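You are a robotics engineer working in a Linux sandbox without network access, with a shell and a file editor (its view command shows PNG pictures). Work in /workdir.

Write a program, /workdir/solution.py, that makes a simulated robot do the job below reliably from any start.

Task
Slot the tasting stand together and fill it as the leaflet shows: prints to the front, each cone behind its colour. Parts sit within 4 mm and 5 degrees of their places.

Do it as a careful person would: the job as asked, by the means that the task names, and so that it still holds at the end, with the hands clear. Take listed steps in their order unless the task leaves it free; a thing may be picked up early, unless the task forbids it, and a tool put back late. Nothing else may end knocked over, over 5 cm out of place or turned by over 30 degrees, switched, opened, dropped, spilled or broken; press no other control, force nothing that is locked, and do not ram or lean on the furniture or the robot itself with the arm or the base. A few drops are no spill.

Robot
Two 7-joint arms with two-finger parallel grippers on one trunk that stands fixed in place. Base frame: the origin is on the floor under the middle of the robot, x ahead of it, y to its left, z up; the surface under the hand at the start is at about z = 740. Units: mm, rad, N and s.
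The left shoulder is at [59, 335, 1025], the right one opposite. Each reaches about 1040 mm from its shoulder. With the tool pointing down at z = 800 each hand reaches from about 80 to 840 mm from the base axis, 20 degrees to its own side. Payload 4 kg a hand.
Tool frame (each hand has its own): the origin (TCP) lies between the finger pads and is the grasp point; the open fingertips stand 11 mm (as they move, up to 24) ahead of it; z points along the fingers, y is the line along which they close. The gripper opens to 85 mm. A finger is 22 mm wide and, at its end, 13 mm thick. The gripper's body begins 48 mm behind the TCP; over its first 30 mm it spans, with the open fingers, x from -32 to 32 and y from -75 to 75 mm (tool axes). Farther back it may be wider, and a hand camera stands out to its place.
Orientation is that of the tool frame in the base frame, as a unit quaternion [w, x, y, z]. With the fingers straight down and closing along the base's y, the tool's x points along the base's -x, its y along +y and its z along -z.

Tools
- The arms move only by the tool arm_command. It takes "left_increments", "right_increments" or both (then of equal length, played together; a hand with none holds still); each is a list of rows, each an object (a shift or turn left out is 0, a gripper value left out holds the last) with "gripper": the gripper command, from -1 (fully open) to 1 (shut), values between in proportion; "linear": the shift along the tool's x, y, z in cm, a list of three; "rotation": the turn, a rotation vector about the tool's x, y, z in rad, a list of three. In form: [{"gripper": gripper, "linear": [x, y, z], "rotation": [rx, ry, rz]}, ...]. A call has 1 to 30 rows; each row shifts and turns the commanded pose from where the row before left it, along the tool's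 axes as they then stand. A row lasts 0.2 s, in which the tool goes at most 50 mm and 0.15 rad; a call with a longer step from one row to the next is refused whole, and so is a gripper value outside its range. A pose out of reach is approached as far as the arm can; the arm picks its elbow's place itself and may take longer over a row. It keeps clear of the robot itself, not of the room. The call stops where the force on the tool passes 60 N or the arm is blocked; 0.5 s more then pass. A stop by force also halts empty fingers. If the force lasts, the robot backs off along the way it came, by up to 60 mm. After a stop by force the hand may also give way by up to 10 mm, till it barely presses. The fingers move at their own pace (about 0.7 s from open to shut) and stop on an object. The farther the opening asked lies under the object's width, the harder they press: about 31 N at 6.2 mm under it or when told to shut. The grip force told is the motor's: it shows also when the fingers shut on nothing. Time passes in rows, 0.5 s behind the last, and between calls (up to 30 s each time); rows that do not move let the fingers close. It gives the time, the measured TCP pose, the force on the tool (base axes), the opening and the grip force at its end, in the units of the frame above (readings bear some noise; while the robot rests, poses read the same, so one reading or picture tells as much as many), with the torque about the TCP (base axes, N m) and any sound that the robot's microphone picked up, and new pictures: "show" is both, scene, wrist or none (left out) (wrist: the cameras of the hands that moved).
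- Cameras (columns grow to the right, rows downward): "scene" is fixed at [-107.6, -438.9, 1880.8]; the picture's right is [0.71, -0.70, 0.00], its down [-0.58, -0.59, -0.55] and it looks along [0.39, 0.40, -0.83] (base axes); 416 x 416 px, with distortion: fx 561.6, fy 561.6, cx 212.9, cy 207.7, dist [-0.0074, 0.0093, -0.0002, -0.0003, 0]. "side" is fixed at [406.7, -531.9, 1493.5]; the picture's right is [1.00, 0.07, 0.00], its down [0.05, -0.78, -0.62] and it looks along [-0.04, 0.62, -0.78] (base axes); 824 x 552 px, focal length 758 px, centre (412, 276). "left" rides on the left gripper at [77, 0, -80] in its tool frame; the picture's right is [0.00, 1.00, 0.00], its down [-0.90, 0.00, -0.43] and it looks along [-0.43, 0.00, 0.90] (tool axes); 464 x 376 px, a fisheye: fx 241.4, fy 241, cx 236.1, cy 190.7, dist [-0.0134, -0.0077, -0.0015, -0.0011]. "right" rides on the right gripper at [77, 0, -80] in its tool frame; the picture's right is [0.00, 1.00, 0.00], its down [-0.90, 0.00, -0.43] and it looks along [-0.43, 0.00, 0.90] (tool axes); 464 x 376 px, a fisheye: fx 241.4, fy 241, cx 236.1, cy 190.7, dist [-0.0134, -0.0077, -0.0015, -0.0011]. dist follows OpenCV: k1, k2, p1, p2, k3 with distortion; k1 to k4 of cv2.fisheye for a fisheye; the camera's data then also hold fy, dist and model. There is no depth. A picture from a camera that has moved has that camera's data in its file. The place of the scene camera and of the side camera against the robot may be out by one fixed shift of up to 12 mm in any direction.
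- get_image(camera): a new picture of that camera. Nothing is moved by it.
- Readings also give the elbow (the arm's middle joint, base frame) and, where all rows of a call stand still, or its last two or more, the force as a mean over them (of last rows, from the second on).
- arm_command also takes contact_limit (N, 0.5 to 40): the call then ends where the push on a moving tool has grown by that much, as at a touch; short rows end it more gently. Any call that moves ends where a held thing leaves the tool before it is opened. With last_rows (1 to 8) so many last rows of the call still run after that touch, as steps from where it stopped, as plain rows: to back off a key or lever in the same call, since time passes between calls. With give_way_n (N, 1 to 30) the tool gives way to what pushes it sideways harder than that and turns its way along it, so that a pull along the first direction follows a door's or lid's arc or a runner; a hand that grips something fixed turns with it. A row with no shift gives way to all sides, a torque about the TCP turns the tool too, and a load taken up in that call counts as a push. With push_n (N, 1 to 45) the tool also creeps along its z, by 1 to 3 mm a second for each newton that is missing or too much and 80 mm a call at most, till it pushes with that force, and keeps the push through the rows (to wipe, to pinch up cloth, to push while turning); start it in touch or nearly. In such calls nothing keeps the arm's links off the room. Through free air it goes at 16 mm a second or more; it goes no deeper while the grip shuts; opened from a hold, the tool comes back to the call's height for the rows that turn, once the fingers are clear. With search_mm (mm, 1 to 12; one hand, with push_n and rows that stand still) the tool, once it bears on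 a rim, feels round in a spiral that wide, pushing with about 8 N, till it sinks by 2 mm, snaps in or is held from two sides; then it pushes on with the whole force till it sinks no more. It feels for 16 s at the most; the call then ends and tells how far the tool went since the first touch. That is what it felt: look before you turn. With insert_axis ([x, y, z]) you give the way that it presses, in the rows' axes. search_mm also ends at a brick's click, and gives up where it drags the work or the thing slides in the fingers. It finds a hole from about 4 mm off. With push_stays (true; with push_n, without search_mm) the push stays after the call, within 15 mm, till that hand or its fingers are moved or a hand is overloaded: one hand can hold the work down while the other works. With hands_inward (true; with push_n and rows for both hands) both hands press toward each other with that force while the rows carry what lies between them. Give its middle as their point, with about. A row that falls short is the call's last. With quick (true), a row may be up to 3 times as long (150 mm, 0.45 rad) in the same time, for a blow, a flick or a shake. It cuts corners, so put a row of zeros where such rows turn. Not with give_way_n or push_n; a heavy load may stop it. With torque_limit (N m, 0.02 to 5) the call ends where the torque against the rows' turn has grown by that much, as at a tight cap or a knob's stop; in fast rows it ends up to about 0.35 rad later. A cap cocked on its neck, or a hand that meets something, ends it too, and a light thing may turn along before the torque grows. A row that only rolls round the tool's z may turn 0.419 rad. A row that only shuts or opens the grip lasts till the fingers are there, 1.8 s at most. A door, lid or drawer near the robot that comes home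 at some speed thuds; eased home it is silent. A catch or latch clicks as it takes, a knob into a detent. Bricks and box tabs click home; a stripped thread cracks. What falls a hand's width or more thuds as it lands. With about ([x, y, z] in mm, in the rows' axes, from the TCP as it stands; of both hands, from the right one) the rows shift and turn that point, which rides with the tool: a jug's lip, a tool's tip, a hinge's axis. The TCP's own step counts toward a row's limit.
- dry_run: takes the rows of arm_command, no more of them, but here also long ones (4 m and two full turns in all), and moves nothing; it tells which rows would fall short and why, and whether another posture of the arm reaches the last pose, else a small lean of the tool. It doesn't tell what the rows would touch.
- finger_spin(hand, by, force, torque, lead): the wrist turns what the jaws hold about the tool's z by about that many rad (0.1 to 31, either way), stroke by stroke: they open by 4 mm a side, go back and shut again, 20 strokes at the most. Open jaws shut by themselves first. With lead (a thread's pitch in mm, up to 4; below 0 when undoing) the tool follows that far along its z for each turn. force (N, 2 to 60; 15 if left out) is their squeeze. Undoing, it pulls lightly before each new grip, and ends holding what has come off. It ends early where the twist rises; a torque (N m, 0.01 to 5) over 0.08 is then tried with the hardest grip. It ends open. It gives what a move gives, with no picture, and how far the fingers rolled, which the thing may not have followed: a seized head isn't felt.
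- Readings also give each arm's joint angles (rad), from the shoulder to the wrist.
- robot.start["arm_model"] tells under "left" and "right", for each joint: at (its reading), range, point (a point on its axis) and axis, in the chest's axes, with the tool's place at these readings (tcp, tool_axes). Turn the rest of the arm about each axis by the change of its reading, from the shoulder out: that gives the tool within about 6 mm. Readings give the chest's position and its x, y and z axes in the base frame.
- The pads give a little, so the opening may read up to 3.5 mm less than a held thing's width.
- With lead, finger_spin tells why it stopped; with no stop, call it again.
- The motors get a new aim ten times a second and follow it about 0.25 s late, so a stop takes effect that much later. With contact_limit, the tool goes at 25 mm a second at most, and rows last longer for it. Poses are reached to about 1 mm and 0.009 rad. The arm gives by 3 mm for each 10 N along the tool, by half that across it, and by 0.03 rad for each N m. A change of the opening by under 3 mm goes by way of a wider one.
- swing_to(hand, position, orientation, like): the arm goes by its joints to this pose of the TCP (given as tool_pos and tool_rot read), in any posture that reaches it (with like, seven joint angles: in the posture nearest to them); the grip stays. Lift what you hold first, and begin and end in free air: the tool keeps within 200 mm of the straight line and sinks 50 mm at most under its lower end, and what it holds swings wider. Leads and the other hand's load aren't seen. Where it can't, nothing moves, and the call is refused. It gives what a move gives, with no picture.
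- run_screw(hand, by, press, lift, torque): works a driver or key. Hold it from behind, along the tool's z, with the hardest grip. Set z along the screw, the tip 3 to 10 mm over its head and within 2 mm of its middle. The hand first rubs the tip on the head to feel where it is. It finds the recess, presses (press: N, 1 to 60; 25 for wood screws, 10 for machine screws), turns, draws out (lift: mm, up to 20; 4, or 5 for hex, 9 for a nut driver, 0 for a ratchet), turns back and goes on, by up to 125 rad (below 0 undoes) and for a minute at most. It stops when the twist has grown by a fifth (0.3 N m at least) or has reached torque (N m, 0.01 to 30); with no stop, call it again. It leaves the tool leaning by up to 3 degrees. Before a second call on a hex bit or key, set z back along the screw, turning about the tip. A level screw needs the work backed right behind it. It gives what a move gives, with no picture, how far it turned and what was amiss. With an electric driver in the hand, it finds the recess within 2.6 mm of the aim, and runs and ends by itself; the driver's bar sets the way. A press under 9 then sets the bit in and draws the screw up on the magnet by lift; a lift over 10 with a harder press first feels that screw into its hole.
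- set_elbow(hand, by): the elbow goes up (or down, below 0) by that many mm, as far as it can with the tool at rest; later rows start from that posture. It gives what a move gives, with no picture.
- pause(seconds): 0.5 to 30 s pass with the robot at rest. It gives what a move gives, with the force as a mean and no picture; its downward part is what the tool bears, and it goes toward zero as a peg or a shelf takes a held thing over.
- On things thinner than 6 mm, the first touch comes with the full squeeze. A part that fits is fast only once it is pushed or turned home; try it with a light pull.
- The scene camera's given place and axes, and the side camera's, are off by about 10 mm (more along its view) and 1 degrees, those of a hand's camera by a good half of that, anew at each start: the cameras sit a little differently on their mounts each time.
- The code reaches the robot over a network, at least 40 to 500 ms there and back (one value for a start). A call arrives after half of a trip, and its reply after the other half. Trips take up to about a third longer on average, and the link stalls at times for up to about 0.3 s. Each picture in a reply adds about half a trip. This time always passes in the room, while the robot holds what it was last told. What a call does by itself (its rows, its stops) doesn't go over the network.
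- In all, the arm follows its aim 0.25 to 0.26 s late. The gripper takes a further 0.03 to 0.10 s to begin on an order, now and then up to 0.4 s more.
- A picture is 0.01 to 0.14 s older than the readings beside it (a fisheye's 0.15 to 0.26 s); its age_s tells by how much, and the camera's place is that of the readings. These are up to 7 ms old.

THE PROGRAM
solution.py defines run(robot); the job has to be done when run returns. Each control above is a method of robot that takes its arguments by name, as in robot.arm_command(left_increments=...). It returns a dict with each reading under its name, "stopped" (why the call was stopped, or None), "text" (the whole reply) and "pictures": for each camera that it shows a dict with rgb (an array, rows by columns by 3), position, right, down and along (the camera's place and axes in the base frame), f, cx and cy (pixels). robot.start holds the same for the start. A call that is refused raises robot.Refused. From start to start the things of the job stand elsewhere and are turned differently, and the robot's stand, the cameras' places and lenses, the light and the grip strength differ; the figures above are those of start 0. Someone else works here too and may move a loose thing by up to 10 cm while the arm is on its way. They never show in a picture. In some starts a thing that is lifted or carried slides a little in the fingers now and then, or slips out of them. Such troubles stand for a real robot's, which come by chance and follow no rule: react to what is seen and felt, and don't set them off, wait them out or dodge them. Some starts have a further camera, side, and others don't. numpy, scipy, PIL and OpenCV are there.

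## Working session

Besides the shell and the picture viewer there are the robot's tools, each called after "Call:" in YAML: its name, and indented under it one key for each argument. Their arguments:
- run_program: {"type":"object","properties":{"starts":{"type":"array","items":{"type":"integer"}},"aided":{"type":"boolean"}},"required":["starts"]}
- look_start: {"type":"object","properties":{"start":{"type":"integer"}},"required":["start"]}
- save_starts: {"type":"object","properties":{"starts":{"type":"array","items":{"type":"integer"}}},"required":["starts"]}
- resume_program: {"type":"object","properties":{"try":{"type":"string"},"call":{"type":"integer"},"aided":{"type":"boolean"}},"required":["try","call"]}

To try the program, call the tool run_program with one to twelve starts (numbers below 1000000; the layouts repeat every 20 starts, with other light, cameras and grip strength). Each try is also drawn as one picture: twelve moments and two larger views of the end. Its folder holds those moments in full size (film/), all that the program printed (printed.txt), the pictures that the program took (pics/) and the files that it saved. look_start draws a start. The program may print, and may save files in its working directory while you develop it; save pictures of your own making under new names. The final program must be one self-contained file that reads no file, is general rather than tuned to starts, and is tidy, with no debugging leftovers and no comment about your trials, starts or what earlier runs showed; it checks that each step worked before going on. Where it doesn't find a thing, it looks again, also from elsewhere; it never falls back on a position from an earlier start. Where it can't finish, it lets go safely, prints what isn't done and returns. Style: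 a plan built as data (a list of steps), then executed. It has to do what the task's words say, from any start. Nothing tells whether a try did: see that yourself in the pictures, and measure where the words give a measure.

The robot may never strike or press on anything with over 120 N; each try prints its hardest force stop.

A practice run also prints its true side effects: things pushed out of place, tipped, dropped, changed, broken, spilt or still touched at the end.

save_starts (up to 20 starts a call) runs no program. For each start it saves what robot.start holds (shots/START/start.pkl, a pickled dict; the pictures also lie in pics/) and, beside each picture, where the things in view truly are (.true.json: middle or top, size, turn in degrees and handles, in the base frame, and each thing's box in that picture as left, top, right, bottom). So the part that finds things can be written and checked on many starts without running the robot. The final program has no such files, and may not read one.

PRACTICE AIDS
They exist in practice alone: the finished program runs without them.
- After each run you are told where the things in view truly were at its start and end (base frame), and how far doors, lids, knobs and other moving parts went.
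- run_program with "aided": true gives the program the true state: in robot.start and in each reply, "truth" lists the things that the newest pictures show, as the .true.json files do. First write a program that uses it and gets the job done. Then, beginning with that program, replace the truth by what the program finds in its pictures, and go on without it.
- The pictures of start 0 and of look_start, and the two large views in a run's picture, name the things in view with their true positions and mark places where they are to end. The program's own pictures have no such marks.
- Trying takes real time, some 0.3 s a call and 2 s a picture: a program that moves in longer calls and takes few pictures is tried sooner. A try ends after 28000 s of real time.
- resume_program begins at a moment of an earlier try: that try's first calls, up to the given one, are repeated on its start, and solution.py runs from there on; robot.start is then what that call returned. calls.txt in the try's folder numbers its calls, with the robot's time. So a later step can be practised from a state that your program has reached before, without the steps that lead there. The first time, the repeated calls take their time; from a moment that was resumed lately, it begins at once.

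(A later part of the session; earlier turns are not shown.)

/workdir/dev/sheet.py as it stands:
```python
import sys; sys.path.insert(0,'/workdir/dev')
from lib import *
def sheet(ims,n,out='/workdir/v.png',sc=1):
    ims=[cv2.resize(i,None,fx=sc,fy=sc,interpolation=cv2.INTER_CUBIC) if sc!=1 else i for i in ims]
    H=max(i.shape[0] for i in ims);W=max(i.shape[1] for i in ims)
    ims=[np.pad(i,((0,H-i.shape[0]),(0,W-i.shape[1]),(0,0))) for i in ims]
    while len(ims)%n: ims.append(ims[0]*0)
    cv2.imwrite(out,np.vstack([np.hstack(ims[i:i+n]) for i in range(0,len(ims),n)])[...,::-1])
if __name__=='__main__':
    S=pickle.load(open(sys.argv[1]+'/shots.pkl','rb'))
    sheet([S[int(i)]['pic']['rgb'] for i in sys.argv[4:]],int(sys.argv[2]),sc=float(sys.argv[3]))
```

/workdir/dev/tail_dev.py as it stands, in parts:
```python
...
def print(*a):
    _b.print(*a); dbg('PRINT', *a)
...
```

Call:
run_program:
  starts: [27,28,29,30,31,32,33,34,35,36,38,39]

```text
start 27: the program ran to its end; ended at 878 s after 357 calls; force stops 0; side effects: none; picture: runs/015_start27/film.png
truly, at the start (base frame, mm): stand plinth middle [516.0, 11.0, 752.0], turned -92.0 degrees; side board middle [503.0, 361.0, 795.0], turned -98.0 degrees; side board middle [545.0, 355.0, 795.0], turned -98.0 degrees; label rail middle [462.0, 367.0, 771.0], turned -98.0 degrees; sign board middle [586.0, 350.0, 813.0], turned -98.0 degrees; cone shelf middle [315.0, 297.0, 757.0], turned -99.0 degrees; red sample cone middle [460.0, -223.0, 806.0], turned -85.0 degrees; yellow sample cone middle [309.0, -236.0, 806.0], turned -85.0 degrees; green sample cone middle [536.0, -216.0, 806.0], turned -85.0 degrees; blue sample cone middle [385.0, -230.0, 806.0], turned -85.0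 degrees; toothpick pot middle [307.0, -3.0, 769.0], turned -169.0 degrees; cone carrier middle [423.0, -226.0, 782.0], turned -85.0 degrees; leaflet middle [738.0, 4.0, 873.0], turned -92.0 degrees; shelf rest middle [315.0, 297.0, 747.0], turned -99.0 degrees; board rest middle [524.0, 358.0, 752.0], turned -98.0 degrees; burnt heating bar middle [336.0, -395.0, 756.0], turned -90.0 degrees
truly, at the end (base frame, mm): stand plinth middle [516.0, 12.0, 752.0], turned -92.0 degrees; side board middle [530.0, -104.0, 798.0], turned 178.0 degrees; side board middle [539.0, 126.0, 798.0], turned 178.0 degrees; label rail middle [485.0, 13.0, 824.0], turned -92.0 degrees; sign board middle [584.0, 9.0, 866.0], turned -92.0 degrees; cone shelf middle [535.0, 12.0, 842.0], turned -92.0 degrees; red sample cone middle [538.0, 92.0, 826.0], turned -26.0 degrees; yellow sample cone middle [537.0, 38.0, 825.0], turned 50.0 degrees; green sample cone middle [534.0, -15.0, 826.0], turned 18.0 degrees; blue sample cone middle [532.0, -68.0, 825.0], turned 5.0 degrees; toothpick pot middle [449.0, -56.0, 777.0], turned -36.0 degrees; pink snack pot middle [330.0, 660.0, 765.0], turned -88.0 degrees; seed jar middle [371.0, 550.0, 763.0], turned -90.0 degrees; red scrap tray middle [339.0, -675.0, 751.0], turned -90.0 degrees; press arm middle [516.0, -545.0, 827.0], turned -90.0 degrees; red snack pot middle [330.0, 772.0, 765.0], turned -87.0 degrees
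The stand is built and filled.

start 28: the program ran to its end; ended at 940 s after 345 calls; force stops 0; side effects: none; picture: runs/015_start28/film.png
truly, at the start (base frame, mm): stand plinth middle [401.0, -36.0, 752.0], turned -90.0 degrees; side board middle [452.0, 291.0, 795.0], turned -75.0 degrees; side board middle [493.0, 302.0, 795.0], turned -75.0 degrees; label rail middle [412.0, 280.0, 771.0], turned -75.0 degrees; sign board middle [533.0, 313.0, 813.0], turned -75.0 degrees; cone shelf middle [275.0, 291.0, 757.0], turned -80.0 degrees; red sample cone middle [439.0, -235.0, 806.0], turned -90.0 degrees; yellow sample cone middle [287.0, -235.0, 806.0], turned -90.0 degrees; green sample cone middle [515.0, -235.0, 806.0], turned -90.0 degrees; blue sample cone middle [363.0, -235.0, 806.0], turned -90.0 degrees; toothpick pot middle [453.0, -327.0, 769.0], turned -130.0 degrees; cone carrier middle [401.0, -235.0, 782.0], turned -90.0 degrees; board rest middle [473.0, 297.0, 752.0], turned -75.0 degrees; leaflet middle [695.0, -20.0, 873.0], turned -90.0 degrees; burnt heating bar middle [286.0, -445.0, 756.0], turned -90.0 degrees; card rest middle [286.0, -445.0, 746.0], turned -90.0 degrees
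truly, at the end (base frame, mm): stand plinth middle [401.0, -36.0, 752.0], turned -90.0 degrees; side board middle [419.0, -151.0, 798.0], turned 0.0 degrees; side board middle [419.0, 79.0, 798.0], turned -180.0 degrees; label rail middle [369.0, -36.0, 824.0], turned -90.0 degrees; sign board middle [469.0, -36.0, 866.0], turned -90.0 degrees; cone shelf middle [419.0, -36.0, 842.0], turned -90.0 degrees; red sample cone middle [419.0, 43.0, 826.0], turned 180.0 degrees; yellow sample cone middle [419.0, -9.0, 826.0], turned 30.0 degrees; green sample cone middle [419.0, -62.0, 826.0], turned 15.0 degrees; blue sample cone middle [419.0, -115.0, 826.0], turned 30.0 degrees; toothpick pot middle [335.0, -106.0, 777.0], turned -40.0 degrees; press arm middle [466.0, -595.0, 827.0], turned -90.0 degrees; pink snack pot middle [280.0, 610.0, 765.0], turned -88.0 degrees; cloth cover middle [466.0, -610.0, 798.0], turned -90.0 degrees; red snack pot middle [280.0, 723.0, 765.0], turned -87.0 degrees; teal snack pot middle [393.0, 610.0, 765.0], turned -94.0 degrees
The stand is built and filled.

start 29: the program ran to its end; ended at 862 s after 351 calls; force stops 0; side effects: none; picture: runs/015_start29/film.png
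truly, at the start (base frame, mm): stand plinth middle [477.0, 4.0, 752.0], turned -15.0 degrees; side board middle [506.0, 278.0, 795.0], turned -80.0 degrees; side board middle [547.0, 286.0, 795.0], turned -80.0 degrees; label rail middle [465.0, 271.0, 771.0], turned -80.0 degrees; sign board middle [589.0, 293.0, 813.0], turned -80.0 degrees; cone shelf middle [314.0, 298.0, 757.0], turned -83.0 degrees; red sample cone middle [464.0, -211.0, 806.0], turned -98.0 degrees; yellow sample cone middle [313.0, -191.0, 806.0], turned -98.0 degrees; green sample cone middle [539.0, -221.0, 806.0], turned -98.0 degrees; blue sample cone middle [389.0, -201.0, 806.0], turned -98.0 degrees; toothpick pot middle [432.0, -358.0, 769.0], turned 11.0 degrees; board rest middle [527.0, 282.0, 752.0], turned -80.0 degrees; cone carrier middle [426.0, -206.0, 782.0], turned -98.0 degrees; shelf rest middle [314.0, 298.0, 747.0], turned -83.0 degrees; leaflet middle [747.0, 12.0, 873.0], turned -89.0 degrees; cover knob middle [556.0, 500.0, 753.0], turned 90.0 degrees
truly, at the end (base frame, mm): stand plinth middle [476.0, 5.0, 752.0], turned -15.0 degrees; side board middle [592.0, -8.0, 798.0], turned -105.0 degrees; side board middle [370.0, 53.0, 798.0], turned 75.0 degrees; label rail middle [468.0, -25.0, 824.0], turned -15.0 degrees; sign board middle [494.0, 71.0, 866.0], turned -15.0 degrees; cone shelf middle [481.0, 23.0, 842.0], turned 165.0 degrees; red sample cone middle [404.0, 44.0, 825.0], turned 67.0 degrees; yellow sample cone middle [455.0, 29.0, 825.0], turned 142.0 degrees; green sample cone middle [507.0, 16.0, 825.0], turned 82.0 degrees; blue sample cone middle [557.0, 2.0, 825.0], turned 112.0 degrees; toothpick pot middle [527.0, -76.0, 777.0],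 turned 176.0 degrees; pink snack pot middle [330.0, 610.0, 765.0], turned -88.0 degrees; red snack pot middle [330.0, 722.0, 765.0], turned -87.0 degrees; press arm middle [516.0, -595.0, 827.0], turned -90.0 degrees; red scrap tray middle [339.0, -725.0, 751.0], turned -90.0 degrees; teal snack pot middle [443.0, 609.0, 765.0], turned -94.0 degrees
The stand is built and filled.

start 30: the program ran to its end; ended at 713 s after 276 calls; force stops 0; side effects: none; picture: runs/015_start30/film.png
truly, at the start (base frame, mm): stand plinth middle [524.0, -116.0, 752.0], turned -88.0 degrees; side board middle [478.0, 198.0, 795.0], turned -104.0 degrees; side board middle [519.0, 187.0, 795.0], turned -104.0 degrees; label rail middle [437.0, 208.0, 771.0], turned -104.0 degrees; sign board middle [560.0, 177.0, 813.0], turned -104.0 degrees; cone shelf middle [322.0, 119.0, 757.0], turned -96.0 degrees; red sample cone middle [485.0, -361.0, 806.0], turned -83.0 degrees; yellow sample cone middle [334.0, -379.0, 806.0], turned -83.0 degrees; green sample cone middle [561.0, -353.0, 806.0], turned -83.0 degrees; blue sample cone middle [410.0, -370.0, 806.0], turned -83.0 degrees; toothpick pot middle [349.0, -165.0, 769.0], turned 141.0 degrees; cone carrier middle [447.0, -366.0, 782.0], turned -83.0 degrees; board rest middle [499.0, 192.0, 752.0], turned -104.0 degrees; shelf rest middle [322.0, 119.0, 747.0], turned -96.0 degrees; leaflet middle [744.0, -107.0, 873.0], turned -92.0 degrees; burnt heating bar middle [336.0, -545.0, 756.0], turned -90.0 degrees
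truly, at the end (base frame, mm): stand plinth middle [524.0, -116.0, 752.0], turned -88.0 degrees; side board middle [547.0, -230.0, 798.0], turned -178.0 degrees; side board middle [540.0, 0.0, 798.0], turned 2.0 degrees; label rail middle [493.0, -117.0, 824.0], turned -88.0 degrees; sign board middle [593.0, -114.0, 866.0], turned -88.0 degrees; cone shelf middle [543.0, -115.0, 842.0], turned 92.0 degrees; red sample cone middle [540.0, -35.0, 825.0], turned 39.0 degrees; yellow sample cone middle [334.0, -379.0, 806.0], turned -83.0 degrees; green sample cone middle [543.0, -142.0, 825.0], turned 39.0 degrees; blue sample cone middle [410.0, -370.0, 806.0], turned -83.0 degrees; toothpick pot middle [349.0, -165.0, 769.0], turned 141.0 degrees; red snack pot middle [330.0, 623.0, 765.0], turned -87.0 degrees; blue snack pot middle [330.0, 734.0, 765.0], turned -94.0 degrees; burnt heating bar middle [336.0, -545.0, 756.0], turned -90.0 degrees; press arm middle [516.0, -695.0, 827.0], turned -90.0 degrees; pink snack pot middle [330.0, 510.0, 765.0], turned -88.0 degrees
Stopped: no hand can take the yellow cone to its place. Not done: yellow cone, blue cone, toothpick pot.

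start 31: the program ran to its end; ended at 910 s after 334 calls; force stops 0; side effects: none; picture: runs/015_start31/film.png
truly, at the start (base frame, mm): stand plinth middle [414.0, -80.0, 752.0], turned 146.0 degrees; side board middle [437.0, 246.0, 795.0], turned -100.0 degrees; side board middle [478.0, 239.0, 795.0], turned -100.0 degrees; label rail middle [395.0, 253.0, 771.0], turned -100.0 degrees; sign board middle [520.0, 232.0, 813.0], turned -100.0 degrees; cone shelf middle [271.0, 249.0, 757.0], turned -86.0 degrees; red sample cone middle [439.0, -285.0, 806.0], turned -90.0 degrees; yellow sample cone middle [287.0, -285.0, 806.0], turned -90.0 degrees; green sample cone middle [515.0, -285.0, 806.0], turned -90.0 degrees; blue sample cone middle [363.0, -285.0, 806.0], turned -90.0 degrees; toothpick pot middle [399.0, -414.0, 769.0], turned -33.0 degrees; cone carrier middle [401.0, -285.0, 782.0], turned -90.0 degrees; leaflet middle [695.0, -70.0, 873.0], turned -90.0 degrees; board rest middle [458.0, 243.0, 752.0], turned -100.0 degrees; shelf rest middle [271.0, 249.0, 747.0], turned -86.0 degrees; burnt heating bar middle [286.0, -495.0, 756.0], turned -90.0 degrees
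truly, at the end (base frame, mm): stand plinth middle [415.0, -80.0, 752.0], turned 146.0 degrees; side board middle [500.0, -160.0, 798.0], turned -124.0 degrees; side board middle [309.0, -31.0, 798.0], turned -124.0 degrees; label rail middle [433.0, -54.0, 824.0], turned 146.0 degrees; sign board middle [377.0, -137.0, 866.0], turned 146.0 degrees; cone shelf middle [405.0, -95.0, 842.0], turned 146.0 degrees; red sample cone middle [471.0, -140.0, 826.0], turned 86.0 degrees; yellow sample cone middle [427.0, -110.0, 826.0], turned -79.0 degrees; green sample cone middle [383.0, -81.0, 826.0], turned 86.0 degrees; blue sample cone middle [339.0, -52.0, 826.0], turned 86.0 degrees; toothpick pot middle [394.0, 14.0, 777.0], turned 112.0 degrees; press arm middle [466.0, -645.0, 827.0], turned -90.0 degrees; red snack pot middle [280.0, 673.0, 765.0], turned -87.0 degrees; cloth cover middle [466.0, -660.0, 798.0], turned -90.0 degrees; pink snack pot middle [280.0, 560.0, 765.0], turned -88.0 degrees; teal snack pot middle [393.0, 560.0, 765.0], turned -94.0 degrees
The stand is built and filled.

start 32: the program ran to its end; ended at 878 s after 335 calls; force stops 0; side effects: none; picture: runs/015_start32/film.png
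truly, at the start (base frame, mm): stand plinth middle [519.0, -109.0, 752.0], turned -86.0 degrees; side board middle [487.0, 196.0, 795.0], turned -87.0 degrees; side board middle [529.0, 198.0, 795.0], turned -87.0 degrees; label rail middle [445.0, 195.0, 771.0], turned -87.0 degrees; sign board middle [571.0, 200.0, 813.0], turned -87.0 degrees; cone shelf middle [361.0, 199.0, 757.0], turned -97.0 degrees; red sample cone middle [487.0, -346.0, 806.0], turned -88.0 degrees; yellow sample cone middle [335.0, -351.0, 806.0], turned -88.0 degrees; green sample cone middle [563.0, -344.0, 806.0], turned -88.0 degrees; blue sample cone middle [411.0, -348.0, 806.0], turned -88.0 degrees; toothpick pot middle [385.0, -99.0, 769.0], turned -21.0 degrees; cone carrier middle [449.0, -347.0, 782.0], turned -88.0 degrees; board rest middle [508.0, 197.0, 752.0], turned -87.0 degrees; shelf rest middle [361.0, 199.0, 747.0], turned -97.0 degrees; leaflet middle [731.0, -139.0, 873.0], turned -90.0 degrees; burnt heating bar middle [336.0, -545.0, 756.0], turned -90.0 degrees
truly, at the end (base frame, mm): stand plinth middle [519.0, -109.0, 752.0], turned -86.0 degrees; side board middle [545.0, -223.0, 798.0], turned -177.0 degrees; side board middle [530.0, 6.0, 798.0], turned -177.0 degrees; label rail middle [487.0, -111.0, 824.0], turned -86.0 degrees; sign board middle [587.0, -105.0, 866.0], turned -86.0 degrees; cone shelf middle [538.0, -108.0, 842.0], turned 94.0 degrees; red sample cone middle [533.0, -29.0, 826.0], turned 36.0 degrees; yellow sample cone middle [537.0, -82.0, 825.0], turned 100.0 degrees; green sample cone middle [539.0, -134.0, 826.0], turned 36.0 degrees; blue sample cone middle [543.0, -187.0, 826.0], turned 24.0 degrees; toothpick pot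 middle [459.0, -183.0, 777.0], turned 28.0 degrees; red snack pot middle [330.0, 623.0, 765.0], turned -87.0 degrees; blue snack pot middle [330.0, 734.0, 765.0], turned -94.0 degrees; burnt heating bar middle [336.0, -545.0, 756.0], turned -90.0 degrees; press arm middle [516.0, -695.0, 827.0], turned -90.0 degrees; pink snack pot middle [330.0, 510.0, 765.0], turned -88.0 degrees
The stand is built and filled.

start 33: the program ran to its end; ended at 790 s after 300 calls; force stops 0; side effects: none; picture: runs/015_start33/film.png
truly, at the start (base frame, mm): stand plinth middle [553.0, -5.0, 752.0], turned -90.0 degrees; side board middle [562.0, 300.0, 795.0], turned -88.0 degrees; side board middle [604.0, 301.0, 795.0], turned -88.0 degrees; label rail middle [520.0, 299.0, 771.0], turned -88.0 degrees; sign board middle [646.0, 302.0, 813.0], turned -88.0 degrees; cone shelf middle [368.0, 283.0, 757.0], turned -83.0 degrees; red sample cone middle [542.0, -275.0, 806.0], turned -84.0 degrees; yellow sample cone middle [391.0, -291.0, 806.0], turned -84.0 degrees; green sample cone middle [618.0, -266.0, 806.0], turned -84.0 degrees; blue sample cone middle [467.0, -283.0, 806.0], turned -84.0 degrees; toothpick pot middle [353.0, 22.0, 769.0], turned 137.0 degrees; cone carrier middle [504.0, -279.0, 782.0], turned -84.0 degrees; shelf rest middle [368.0, 283.0, 747.0], turned -83.0 degrees; burnt heating bar middle [386.0, -445.0, 756.0], turned -90.0 degrees; card rest middle [386.0, -445.0, 746.0], turned -90.0 degrees; board rest middle [583.0, 300.0, 752.0], turned -88.0 degrees
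truly, at the end (base frame, mm): stand plinth middle [553.0, -5.0, 752.0], turned -90.0 degrees; side board middle [571.0, -120.0, 798.0], turned -180.0 degrees; side board middle [571.0, 110.0, 798.0], turned -180.0 degrees; label rail middle [521.0, -5.0, 824.0], turned -90.0 degrees; sign board middle [621.0, -4.0, 866.0], turned -90.0 degrees; cone shelf middle [571.0, -5.0, 842.0], turned -90.0 degrees; red sample cone middle [571.0, 76.0, 825.0], turned -38.0 degrees; yellow sample cone middle [571.0, 22.0, 825.0], turned 22.0 degrees; green sample cone middle [570.0, -31.0, 825.0], turned 36.0 degrees; blue sample cone middle [570.0, -84.0, 825.0], turned 37.0 degrees; toothpick pot middle [488.0, -75.0, 777.0], turned -88.0 degrees; pink snack pot middle [380.0, 610.0, 765.0], turned -88.0 degrees; red snack pot middle [380.0, 723.0, 765.0], turned -87.0 degrees; red scrap tray middle [389.0, -725.0, 751.0], turned -90.0 degrees; seed jar middle [421.0, 500.0, 763.0], turned -90.0 degrees; press arm middle [566.0, -595.0, 827.0], turned -90.0 degrees
The stand is built and filled.

start 34: the program ran to its end; ended at 950 s after 340 calls; force stops 0; side effects: none; picture: runs/015_start34/film.png
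truly, at the start (base frame, mm): stand plinth middle [450.0, -17.0, 752.0], turned -93.0 degrees; side board middle [453.0, 283.0, 795.0], turned -101.0 degrees; side board middle [494.0, 275.0, 795.0], turned -101.0 degrees; label rail middle [411.0, 291.0, 771.0], turned -101.0 degrees; sign board middle [535.0, 268.0, 813.0], turned -101.0 degrees; cone shelf middle [270.0, 205.0, 757.0], turned -96.0 degrees; red sample cone middle [466.0, -249.0, 806.0], turned -79.0 degrees; yellow sample cone middle [316.0, -277.0, 806.0], turned -79.0 degrees; green sample cone middle [540.0, -235.0, 806.0], turned -79.0 degrees; blue sample cone middle [391.0, -263.0, 806.0], turned -79.0 degrees; toothpick pot middle [287.0, 8.0, 769.0], turned -93.0 degrees; board rest middle [473.0, 279.0, 752.0], turned -101.0 degrees; cone carrier middle [428.0, -256.0, 782.0], turned -79.0 degrees; leaflet middle [695.0, -20.0, 873.0], turned -90.0 degrees; shelf rest middle [270.0, 205.0, 747.0], turned -96.0 degrees; cover knob middle [506.0, 500.0, 753.0], turned 90.0 degrees
truly, at the end (base frame, mm): stand plinth middle [450.0, -18.0, 752.0], turned -93.0 degrees; side board middle [463.0, -134.0, 798.0], turned -3.0 degrees; side board middle [475.0, 96.0, 798.0], turned 177.0 degrees; label rail middle [419.0, -16.0, 824.0], turned -93.0 degrees; sign board middle [519.0, -22.0, 866.0], turned -93.0 degrees; cone shelf middle [470.0, -18.0, 842.0], turned -93.0 degrees; red sample cone middle [474.0, 62.0, 826.0], turned 22.0 degrees; yellow sample cone middle [471.0, 8.0, 825.0], turned 51.0 degrees; green sample cone middle [468.0, -45.0, 826.0], turned 22.0 degrees; blue sample cone middle [465.0, -98.0, 825.0], turned 5.0 degrees; toothpick pot middle [382.0, -85.0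, 777.0], turned 39.0 degrees; press arm middle [466.0, -595.0, 827.0], turned -90.0 degrees; pink snack pot middle [280.0, 610.0, 765.0], turned -88.0 degrees; cloth cover middle [466.0, -610.0, 798.0], turned -90.0 degrees; red snack pot middle [280.0, 722.0, 765.0], turned -87.0 degrees; teal snack pot middle [393.0, 609.0, 765.0], turned -94.0 degrees
The stand is built and filled.

start 35: the program ran to its end; ended at 850 s after 349 calls; force stops 0; side effects: none; picture: runs/015_start35/film.png
truly, at the start (base frame, mm): stand plinth middle [463.0, -10.0, 752.0], turned -88.0 degrees; side board middle [419.0, 277.0, 795.0], turned -91.0 degrees; side board middle [461.0, 277.0, 795.0], turned -91.0 degrees; label rail middle [377.0, 278.0, 771.0], turned -91.0 degrees; sign board middle [503.0, 276.0, 813.0], turned -91.0 degrees; cone shelf middle [300.0, 295.0, 757.0], turned -86.0 degrees; red sample cone middle [444.0, -228.0, 806.0], turned -77.0 degrees; yellow sample cone middle [296.0, -261.0, 806.0], turned -77.0 degrees; green sample cone middle [519.0, -211.0, 806.0], turned -77.0 degrees; blue sample cone middle [370.0, -245.0, 806.0], turned -77.0 degrees; toothpick pot middle [310.0, 0.0, 769.0], turned 57.0 degrees; cone carrier middle [407.0, -236.0, 782.0], turned -77.0 degrees; leaflet middle [701.0, -23.0, 873.0], turned -91.0 degrees; board rest middle [440.0, 277.0, 752.0], turned -91.0 degrees; shelf rest middle [300.0, 295.0, 747.0], turned -86.0 degrees; cover knob middle [506.0, 500.0, 753.0], turned 90.0 degrees
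truly, at the end (base frame, mm): stand plinth middle [463.0, -10.0, 752.0], turned -88.0 degrees; side board middle [486.0, -124.0, 798.0], turned 2.0 degrees; side board middle [478.0, 106.0, 798.0], turned -178.0 degrees; label rail middle [432.0, -11.0, 824.0], turned -88.0 degrees; sign board middle [532.0, -8.0, 866.0], turned -88.0 degrees; cone shelf middle [481.0, -9.0, 842.0], turned -88.0 degrees; red sample cone middle [478.0, 72.0, 826.0], turned 27.0 degrees; yellow sample cone middle [481.0, 18.0, 825.0], turned 55.0 degrees; green sample cone middle [482.0, -35.0, 826.0], turned 29.0 degrees; blue sample cone middle [483.0, -88.0, 825.0], turned 54.0 degrees; toothpick pot middle [400.0, -82.0, 777.0], turned -166.0 degrees; press arm middle [466.0, -595.0, 827.0], turned -90.0 degrees; pink snack pot middle [280.0, 610.0, 765.0], turned -88.0 degrees; cloth cover middle [466.0, -610.0, 798.0], turned -90.0 degrees; red snack pot middle [280.0, 722.0, 765.0], turned -87.0 degrees; teal snack pot middle [393.0, 609.0, 765.0], turned -94.0 degrees
The stand is built and filled.

start 36: the program ran to its end; ended at 1050 s after 393 calls; force stops 0; side effects: none; picture: runs/015_start36/film.png
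truly, at the start (base frame, mm): stand plinth middle [594.0, -20.0, 752.0], turned -32.0 degrees; side board middle [613.0, 311.0, 795.0], turned -81.0 degrees; side board middle [654.0, 318.0, 795.0], turned -81.0 degrees; label rail middle [571.0, 304.0, 771.0], turned -81.0 degrees; sign board middle [696.0, 325.0, 813.0], turned -81.0 degrees; cone shelf middle [473.0, 292.0, 757.0], turned -89.0 degrees; red sample cone middle [625.0, -245.0, 806.0], turned -90.0 degrees; yellow sample cone middle [473.0, -245.0, 806.0], turned -90.0 degrees; green sample cone middle [701.0, -245.0, 806.0], turned -90.0 degrees; blue sample cone middle [549.0, -245.0, 806.0], turned -90.0 degrees; toothpick pot middle [445.0, -342.0, 769.0], turned -176.0 degrees; cone carrier middle [587.0, -245.0, 782.0], turned -90.0 degrees; shelf rest middle [473.0, 292.0, 747.0], turned -89.0 degrees; burnt heating bar middle [486.0, -445.0, 756.0], turned -90.0 degrees; board rest middle [634.0, 315.0, 752.0], turned -81.0 degrees; card rest middle [486.0, -445.0, 746.0], turned -90.0 degrees
truly, at the end (base frame, mm): stand plinth middle [594.0, -20.0, 752.0], turned -32.0 degrees; side board middle [701.0, -64.0, 798.0], turned -122.0 degrees; side board middle [506.0, 57.0, 798.0], turned 58.0 degrees; label rail middle [577.0, -46.0, 824.0], turned -32.0 degrees; sign board middle [630.0, 39.0, 866.0], turned -32.0 degrees; cone shelf middle [603.0, -3.0, 842.0], turned -32.0 degrees; red sample cone middle [535.0, 38.0, 826.0], turned 73.0 degrees; yellow sample cone middle [580.0, 11.0, 826.0], turned 73.0 degrees; green sample cone middle [624.0, -16.0, 826.0], turned -3.0 degrees; blue sample cone middle [671.0, -45.0, 826.0], turned 28.0 degrees; toothpick pot middle [620.0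, -113.0, 777.0], turned -23.0 degrees; pink snack pot middle [480.0, 610.0, 765.0], turned -88.0 degrees; red snack pot middle [480.0, 723.0, 765.0], turned -87.0 degrees; red scrap tray middle [489.0, -725.0, 751.0], turned -90.0 degrees; seed jar middle [521.0, 500.0, 763.0], turned -90.0 degrees; burnt heating bar middle [486.0, -445.0, 756.0], turned -90.0 degrees
The stand is built and filled.

start 38: the program ran to its end; ended at 839 s after 315 calls; force stops 0; side effects: none; picture: runs/015_start38/film.png
truly, at the start (base frame, mm): stand plinth middle [458.0, 31.0, 752.0], turned 81.0 degrees; side board middle [456.0, 350.0, 795.0], turned -98.0 degrees; side board middle [498.0, 344.0, 795.0], turned -98.0 degrees; label rail middle [415.0, 356.0, 771.0], turned -98.0 degrees; sign board middle [539.0, 338.0, 813.0], turned -98.0 degrees; cone shelf middle [296.0, 331.0, 757.0], turned -105.0 degrees; red sample cone middle [411.0, -200.0, 806.0], turned -94.0 degrees; yellow sample cone middle [259.0, -189.0, 806.0], turned -94.0 degrees; green sample cone middle [486.0, -205.0, 806.0], turned -94.0 degrees; blue sample cone middle [335.0, -194.0, 806.0], turned -94.0 degrees; toothpick pot middle [240.0, 34.0, 769.0], turned 78.0 degrees; cone carrier middle [373.0, -197.0, 782.0], turned -94.0 degrees; board rest middle [477.0, 347.0, 752.0], turned -98.0 degrees; leaflet middle [694.0, -2.0, 873.0], turned -90.0 degrees; shelf rest middle [296.0, 331.0, 747.0], turned -105.0 degrees; cover knob middle [506.0, 550.0, 753.0], turned 90.0 degrees
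truly, at the end (base frame, mm): stand plinth middle [458.0, 31.0, 752.0], turned 81.0 degrees; side board middle [422.0, -80.0, 798.0], turned 171.0 degrees; side board middle [457.0, 147.0, 798.0], turned 171.0 degrees; label rail middle [489.0, 26.0, 824.0], turned 81.0 degrees; sign board middle [390.0, 41.0, 866.0], turned 81.0 degrees; cone shelf middle [439.0, 33.0, 842.0], turned -99.0 degrees; red sample cone middle [427.0, -46.0, 826.0], turned -13.0 degrees; yellow sample cone middle [435.0, 6.0, 825.0], turned 89.0 degrees; green sample cone middle [442.0, 57.0, 826.0], turned -2.0 degrees; blue sample cone middle [451.0, 111.0, 825.0], turned 89.0 degrees; toothpick pot middle [534.0, 90.0, 777.0], turned -155.0 degrees; press arm middle [466.0, -545.0, 827.0], turned -90.0 degrees; pink snack pot middle [280.0, 660.0, 765.0], turned -88.0 degrees; seed jar middle [321.0, 550.0, 763.0], turned -90.0 degrees; red scrap tray middle [289.0, -675.0, 751.0], turned -90.0 degrees; teal snack pot middle [393.0, 660.0, 765.0], turned -94.0 degrees
The stand is built and filled.

start 39: the program ran to its end; ended at 792 s after 329 calls; force stops 0; side effects: none; picture: runs/015_start39/film.png
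truly, at the start (base frame, mm): stand plinth middle [538.0, -20.0, 752.0], turned -90.0 degrees; side board middle [534.0, 323.0, 795.0], turned -90.0 degrees; side board middle [576.0, 323.0, 795.0], turned -90.0 degrees; label rail middle [492.0, 324.0, 771.0], turned -90.0 degrees; sign board middle [618.0, 323.0, 813.0], turned -90.0 degrees; cone shelf middle [362.0, 299.0, 757.0], turned -95.0 degrees; red sample cone middle [523.0, -271.0, 806.0], turned -92.0 degrees; yellow sample cone middle [371.0, -264.0, 806.0], turned -92.0 degrees; green sample cone middle [599.0, -274.0, 806.0], turned -92.0 degrees; blue sample cone middle [447.0, -268.0, 806.0], turned -92.0 degrees; toothpick pot middle [653.0, -192.0, 769.0], turned -179.0 degrees; board rest middle [555.0, 323.0, 752.0], turned -90.0 degrees; shelf rest middle [362.0, 299.0, 747.0], turned -95.0 degrees; cone carrier middle [485.0, -269.0, 782.0], turned -92.0 degrees; seed jar middle [421.0, 500.0, 763.0], turned -90.0 degrees; jar lid middle [521.0, 500.0, 746.0], turned 90.0 degrees
truly, at the end (base frame, mm): stand plinth middle [537.0, -20.0, 752.0], turned -90.0 degrees; side board middle [555.0, -135.0, 798.0], turned 180.0 degrees; side board middle [556.0, 95.0, 798.0], turned 180.0 degrees; label rail middle [505.0, -20.0, 824.0], turned -90.0 degrees; sign board middle [605.0, -20.0, 866.0], turned -90.0 degrees; cone shelf middle [556.0, -19.0, 842.0], turned 90.0 degrees; red sample cone middle [556.0, 60.0, 826.0], turned -64.0 degrees; yellow sample cone middle [555.0, 8.0, 825.0], turned 23.0 degrees; green sample cone middle [555.0, -46.0, 826.0], turned 27.0 degrees; blue sample cone middle [555.0, -98.0, 825.0], turned -6.0 degrees; toothpick pot middle [471.0, -90.0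, 777.0], turned 120.0 degrees; pink snack pot middle [380.0, 610.0, 765.0], turned -88.0 degrees; red snack pot middle [380.0, 723.0, 765.0], turned -87.0 degrees; red scrap tray middle [389.0, -725.0, 751.0], turned -90.0 degrees; seed jar middle [421.0, 500.0, 763.0], turned -90.0 degrees; press arm middle [566.0, -595.0, 827.0], turned -90.0 degrees
The stand is built and filled.
```

```bash
cd /workdir; for d in runs/015_*; do echo == $d $(grep -c short $d/log.txt) $(tail -1 $d/log.txt); grep -E "TROUBLE|REFUSED|early [1-9]|out of reach|thud" $d/log.txt | cut -c1-150 | tr '\n' ';'; echo; grep " off " $d/log.txt | python3 -c "
import sys,re
o=[]
for l in sys.stdin:
    v=[float(x) for x in re.findall(r'-?\d+\.\d*',l)]
    if (v[2]>10 and v[2]<19) or v[2]<-3 or v[2]>27 or max(map(abs,v[3:]))>3 or abs(v[0])>4 or abs(v[1])>4: o.append(v)
print('   odd',o)"; done; grep -E "^STEP|choice|SEATED|TROUBLE|END .*cone|END carrier|END leaf" runs/015_start30/log.txt | tail -22 | cut -c1-150
```

```text
== runs/015_start27 7 END real 1509s cpu 113s
   early 15.949603169282822;   early 11.43534019307198;
   odd []
== runs/015_start28 6 END real 1495s cpu 105s
   early 13.77105904587678;   early 13.614923147652707;
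   odd [[4.26, -1.9, 23.18, 0.65, 0.38, -0.14]]
== runs/015_start29 7 END real 1488s cpu 123s
   early 12.829962652655315;   early 11.76810541936667;
   odd []
== runs/015_start30 6 END real 1337s cpu 91s
TROUBLE Moved("the yellow cone isn't where it was");TROUBLE Trouble('no hand can take the yellow cone to its place');TROUBLE Trouble('no hand can take the yellow cone to its place');TROUBLE Trouble('no hand can take the yellow cone to its place');TROUBLE Trouble('no hand can take the yellow cone to its place');
   odd []
== runs/015_start31 6 END real 1543s cpu 104s
   early 13.494892222778045;   early 6.241950764349092;
   odd [[0.37, 1.65, 25.75, -0.1, -3.29, 0.08]]
== runs/015_start32 6 END real 1482s cpu 104s
   early 15.810045598332335;   early 10.624243474881322;
   odd []
== runs/015_start33 6 END real 1398s cpu 98s
   early 12.032020870911674;   early 12.37220704646473;
   odd []
== runs/015_start34 8 END real 1626s cpu 147s
   early 15.470725991885669;   early 12.38515504821206;
   odd []
== runs/015_start35 6 END real 1529s cpu 111s
   early 15.952638421926718;   early 11.144853559083046;
   odd [[-0.09, 0.89, -3.42, 0.03, -0.12, -0.12]]
== runs/015_start36 8 END real 1652s cpu 143s
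TROUBLE Blocked('the fingers met something beside the front side board');TROUBLE Blocked('the fingers met something beside the rear side board');   early 15.280225572072158;   early 17.767936225182453;
   odd [[1.16, -2.49, 10.28, 0.02, -0.13, 0.1]]
== runs/015_start38 6 END real 1536s cpu 128s
   early 15.069451531730403;   early 12.804694117864798;
   odd [[-4.89, 0.13, 22.4, -0.3, 0.38, -0.34]]
== runs/015_start39 6 END real 1448s cpu 89s
   early 12.927079203789894;   early 11.428791946681132;TROUBLE Trouble("can't make out the toothpick pot in the hand");
   odd []
   choice left 2.6 [ 0.5  -0.   -0.87] 61
   SEATED sign board True [ 0.23  0.46  0.72  0.17  0.   -0.04]
STEP red cone
   choice right 0.0 [ 0.  0. -1.] 45.0
   SEATED red cone True [-0.62  0.01  0.44 -0.25 -0.19 -0.  ]
STEP green cone
   choice right 0.0 [ 0.  0. -1.] 45.0
   SEATED green cone True [-0.37 -0.32  0.74  0.   -0.45 -0.  ]
STEP yellow cone
   choice right 7.5 [ 0.26  0.   -0.97] 33.0
TROUBLE Moved("the yellow cone isn't where it was")
TROUBLE Trouble('no hand can take the yellow cone to its place')
TROUBLE Trouble('no hand can take the yellow cone to its place')
TROUBLE Trouble('no hand can take the yellow cone to its place')
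TROUBLE Trouble('no hand can take the yellow cone to its place')
END leaflet [645.5 -99.1 740.0|-90.0 t0.0]
END cone shelf [542.3 -115.8 839.3|91.5 t0.7]
END red cone [540.5 -35.3 775.9|-178.4 t0.3]
END yellow cone [586.6 -204.5 755.4|0.0 t0.1]
END green cone [543.0 -141.2 776.2|-178.4 t0.5]
END blue cone [639.9 -245.4 755.5|0.0 t0.1]
END carrier [672.3 -270.3 740.0|-37.5 t0.0]
```

```bash
cd /workdir; sed -n '/STEP yellow/,$p' runs/015_start30/log.txt | cut -c1-170 | head -32; grep -n "yellow cone" runs/015_start30/log.txt | head -3 | cut -c1-170
```

```text
STEP yellow cone
   choice right 7.5 [ 0.26  0.   -0.97] 33.0
#256 645s arm_c r 13  [341.6, -375.1, 918.5] F [-0.4, 0.4, 1.1] T [-0.02, -0.01, -0.01] w 55.7 0.1 q [-0.3, 0.3, -0.0, 2.0, -0.1, 1.1, -0.4] 
#257 646s arm_c r 2  [341.8, -374.9, 918.5] F [-0.5, 0.5, -0.4] T [-0.01, 0.02, 0.0] w 55.7 0.0 q  
look 70 right [341.0 -374.3 918.7|-44.9 t14.8]
  fit#101 yellow cone [70] [337.9 -372.5 755.6|135.0 t0.3] d [ 1.2  1.4  0.1 -0.1  0.   0. ] 0.33/54
TROUBLE Moved("the yellow cone isn't where it was")
#258 648s arm_c r 11 {'contact_limit': 15} [341.4, -373.9, 963.9] F [-0.7, 0.2, 0.7] T [0.0, -0.02, 0.0] w 55.7 0.0 q [-0.3, 0.2, -0.0, 1.9, -0.1, 1.2, -0.4] 
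#259 650s arm_c r 2  [341.4, -373.9, 963.9] F [-0.2, -0.4, 0.1] T [0.02, 0.02, 0.0] w 84.9 0.1 q  
#260 654s arm_c r 19  [445.7, -368.5, 1043.5] F [-0.6, -0.3, 0.5] T [0.0, -0.02, 0.01] w 84.9 0.1 q [0.1, 0.3, 0.1, 1.5, 0.1, 1.5, -2.6] 
#261 655s arm_c r 2  [445.6, -368.5, 1043.7] F [0.2, 1.1, -0.2] T [-0.02, 0.01, -0.01] w 84.9 0.0 q  
look 71 right [445.2 -367.5 1044.1|-150.1 t10.0]
#262 662s arm_c r 30  [372.4, -363.7, 1044.3] F [0.8, -0.5, 0.0] T [0.0, 0.01, 0.0] w 84.9 0.1 q [-0.2, 0.1, 0.1, 1.8, -0.2, 1.3, 1.8] 
#263 665s arm_c r 10  [354.0, -362.1, 1044.2] F [-0.9, 0.0, -0.5] T [-0.02, 0.02, 0.03] w 84.9 0.1 q [-0.2, 0.1, -0.0, 1.8, -0.1, 1.4, 2.8] 
#264 666s arm_c r 2  [353.9, -362.1, 1044.0] F [0.1, 0.1, -0.1] T [-0.01, 0.05, 0.0] w 84.9 0.0 q  
look 72 right [353.7 -361.3 1044.2|150.2 t10.3]
  search cone 0.14 [557.2 -380.1 740.0|38.2 t0.0] 0.4s
#265 673s arm_c r 30  [425.0, -310.8, 1043.7] F [0.3, -0.4, 0.7] T [0.0, -0.01, 0.01] w 84.9 0.0 q [0.1, 0.2, -0.1, 1.7, 0.2, 1.3, -1.8] 
#266 676s arm_c r 10  [443.3, -297.7, 1043.4] F [-0.2, 0.2, 0.0] T [-0.01, 0.03, -0.03] w 84.9 0.0 q [0.1, 0.3, 0.0, 1.5, 0.1, 1.5, -2.8] 
#267 677s arm_c r 2  [443.3, -297.7, 1043.6] F [0.0, 0.1, -0.2] T [0.0, 0.02, 0.03] w 84.9 0.1 q  
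look 73 right [443.0 -296.9 1043.8|-150.4 t10.3]
  search cone 0.13 [585.2 -368.1 740.0|47.2 t0.0] 0.5s
#268 680s arm_c r 7  [444.3, -435.7, 1042.9] F [-0.4, 0.2, -0.1] T [-0.02, 0.02, 0.02] w 84.9 0.0 q  
#269 680s arm_c r 2  [444.3, -435.5, 1043.1] F [0.1, -0.2, 0.0] T [0.0, 0.0, -0.03] w 84.9 0.1 q  
look 74 right [443.9 -434.8 1043.3|-179.5 t10.1]
  search cone 0.11 [585.2 -360.1 740.0|26.2 t0.0] 0.6s
#270 684s arm_c r 10  [515.5, -369.6, 1043.9] F [0.0, -0.4, -0.3] T [0.05, 0.04, -0.02] w 84.9 0.0 q [-0.0, 0.4, -0.0, 1.3, 0.2, 1.5, -2.1] 
#271 685s arm_c r 2  [515.4, -369.7, 1043.8] F [0.7, 0.4, 0.1] T [-0.01, 0.01, 0.01] w 84.9 0.1 q  
look 75 right [514.8 -369.2 1044.2|-120.4 t9.9]
  search cone 0.09 [585.2 -400.1 740.0|5.2 t0.0] 0.8s
#272 693s arm_c r 30  [377.2, -360.2, 1044.0] F [0.3, 0.3, 0.9] T [0.01, 0.04, 0.01] w 84.9 0.1 q [-0.6, 0.2, -0.5, 1.7, -0.1, 1.4, 2.3] 
#273 694s arm_c r 2  [377.0, -360.2, 1044.0] F [0.1, -0.3, -0.2] T [-0.03, -0.04, 0.01] w 84.9 0.0 q  
56:  fit#7 yellow cone [0, 1, 2, 3, 4, 5, 6, 7, 8, 9, 10, 11] [339.7 -372.4 755.5|0.0 t0.2] d [-1.5 -0.5  0.  -0.1 -0.2 -0. ] 0.00/0 0.40/78 0.00/0 0.00/0 0.00/0 0.83/18 
489:STEP yellow cone
494:  fit#101 yellow cone [70] [337.9 -372.5 755.6|135.0 t0.3] d [ 1.2  1.4  0.1 -0.1  0.   0. ] 0.33/54
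```

```bash
cd /workdir; sed -n 48,62p runs/015_start30/log.txt | cut -c1-250; python3 dev/ov.py 015_start30 101 v71 v72 v1
```

```text
  fit#3 plinth [2, 3, 4, 5, 6, 7, 8, 9, 10, 11] [524.8 -115.1 740.0|91.9 t0.0] d [-12.4   0.4  -0.    0.   -0.    0.5] 0.79/204 0.76/198 0.75/190 0.62/204 0.77/181 0.80/204 0.73/190 0.75/191 0.70/204 0.76/190
  search ink 0.74 [645.5 -99.1 740.0|-90.0 t0.0] 0.9s
  search red 0.86 [560.0 176.0 740.0|-104.0 t0.0] 4.6s
  fit#4 sign board [0, 1, 2, 3, 4, 5, 6, 7, 8, 9, 10, 11] [560.8 178.2 746.8|-104.3 t0.2] d [-2.3  0.3  0.8  0.2 -0.1 -0.3] 0.93/97 0.83/92 0.98/47 0.70/27 0.94/33 0.96/56 0.85/39 0.91/57 1.00/9 0.83/36 0.87/71 0.66/38
  search wood 0.50 [324.0 116.0 740.0|87.0 t0.0] 0.8s
  fit#5 cone shelf [0, 1, 2, 3, 4, 5, 6, 7, 8, 9, 10, 11] [321.9 119.5 754.0|84.0 t0.0] d [ 3.4  2.3  0.  -0.  -0.  -3. ] 0.95/206 0.81/211 0.00/0 0.70/33 0.40/25 0.68/124 0.65/170 0.00/0 0.61/31 0.68/87 0.79/122 0.73/130
  search cone 0.77 [448.0 -360.0 740.0|6.0 t0.0] 5.3s
  fit#6 red cone [0, 1, 2, 3, 4, 5, 6, 7, 8, 9, 10, 11] [485.6 -361.5 755.3|-0.0 t0.2] d [-0.  -5.5 -0.2  0.1 -0.2 -0. ] 0.94/18 0.72/72 0.88/26 0.00/0 0.74/78 1.00/7 0.00/0 0.88/50 0.00/0 0.78/78 1.00/12 0.00/0
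  fit#7 yellow cone [0, 1, 2, 3, 4, 5, 6, 7, 8, 9, 10, 11] [339.7 -372.4 755.5|0.0 t0.2] d [-1.5 -0.5  0.  -0.1 -0.2 -0. ] 0.00/0 0.40/78 0.00/0 0.00/0 0.00/0 0.83/18 0.00/0 0.00/0 0.67/3 0.00/0 0.93/15 0.00/0
  fit#8 green cone [0, 1, 2, 3, 4, 5, 6, 7, 8, 9, 10, 11] [560.9 -352.6 755.5|0.0 t0.2] d [ 2.1 -6.5 -0.   0.2  0.  -0. ] 0.84/25 0.00/0 0.78/78 0.00/0 0.78/78 0.00/0 0.00/0 0.88/78 0.00/0 0.83/78 0.00/0 0.00/0
  fit#9 blue cone [0, 1, 2, 3, 4, 5, 6, 7, 8, 9, 10, 11] [410.4 -369.8 755.5|-0.0 t0.1] d [-2.  -5.9  0.  -0.1  0.  -0. ] 1.00/7 0.71/78 0.00/0 0.00/0 0.00/5 0.83/29 0.00/0 0.00/0 0.00/0 0.50/8 0.80/40 0.00/0
  fit#10 toothpick pot [0, 1, 2, 3, 4, 5, 6, 7, 8, 9, 10, 11] [348.1 -164.7 740.3|0.0 t0.6] d [ 0.1 -0.7  0.3  0.1  0.6 -0. ] 0.81/68 0.79/68 0.00/0 0.72/68 0.71/68 0.50/10 0.88/41 0.79/29 0.87/68 0.54/26 0.68/19 0.88/68
   pot? 1.13 0.78 [ 348. -164.]
  fit#11 toothpick pot [0, 1, 2, 3, 4, 5, 6, 7, 8, 9, 10, 11] [660.9 -34.9 739.9|0.0 t0.3] d [ 0.9  1.1 -0.1 -0.3 -0.1 -0. ] 0.00/0 0.47/68 0.31/68 0.20/40 0.28/68 0.56/68 0.35/68 0.29/68 0.39/67 0.29/68 0.51/68 0.49/68
   pot? 0.85 0.38 [660. -36.]
```

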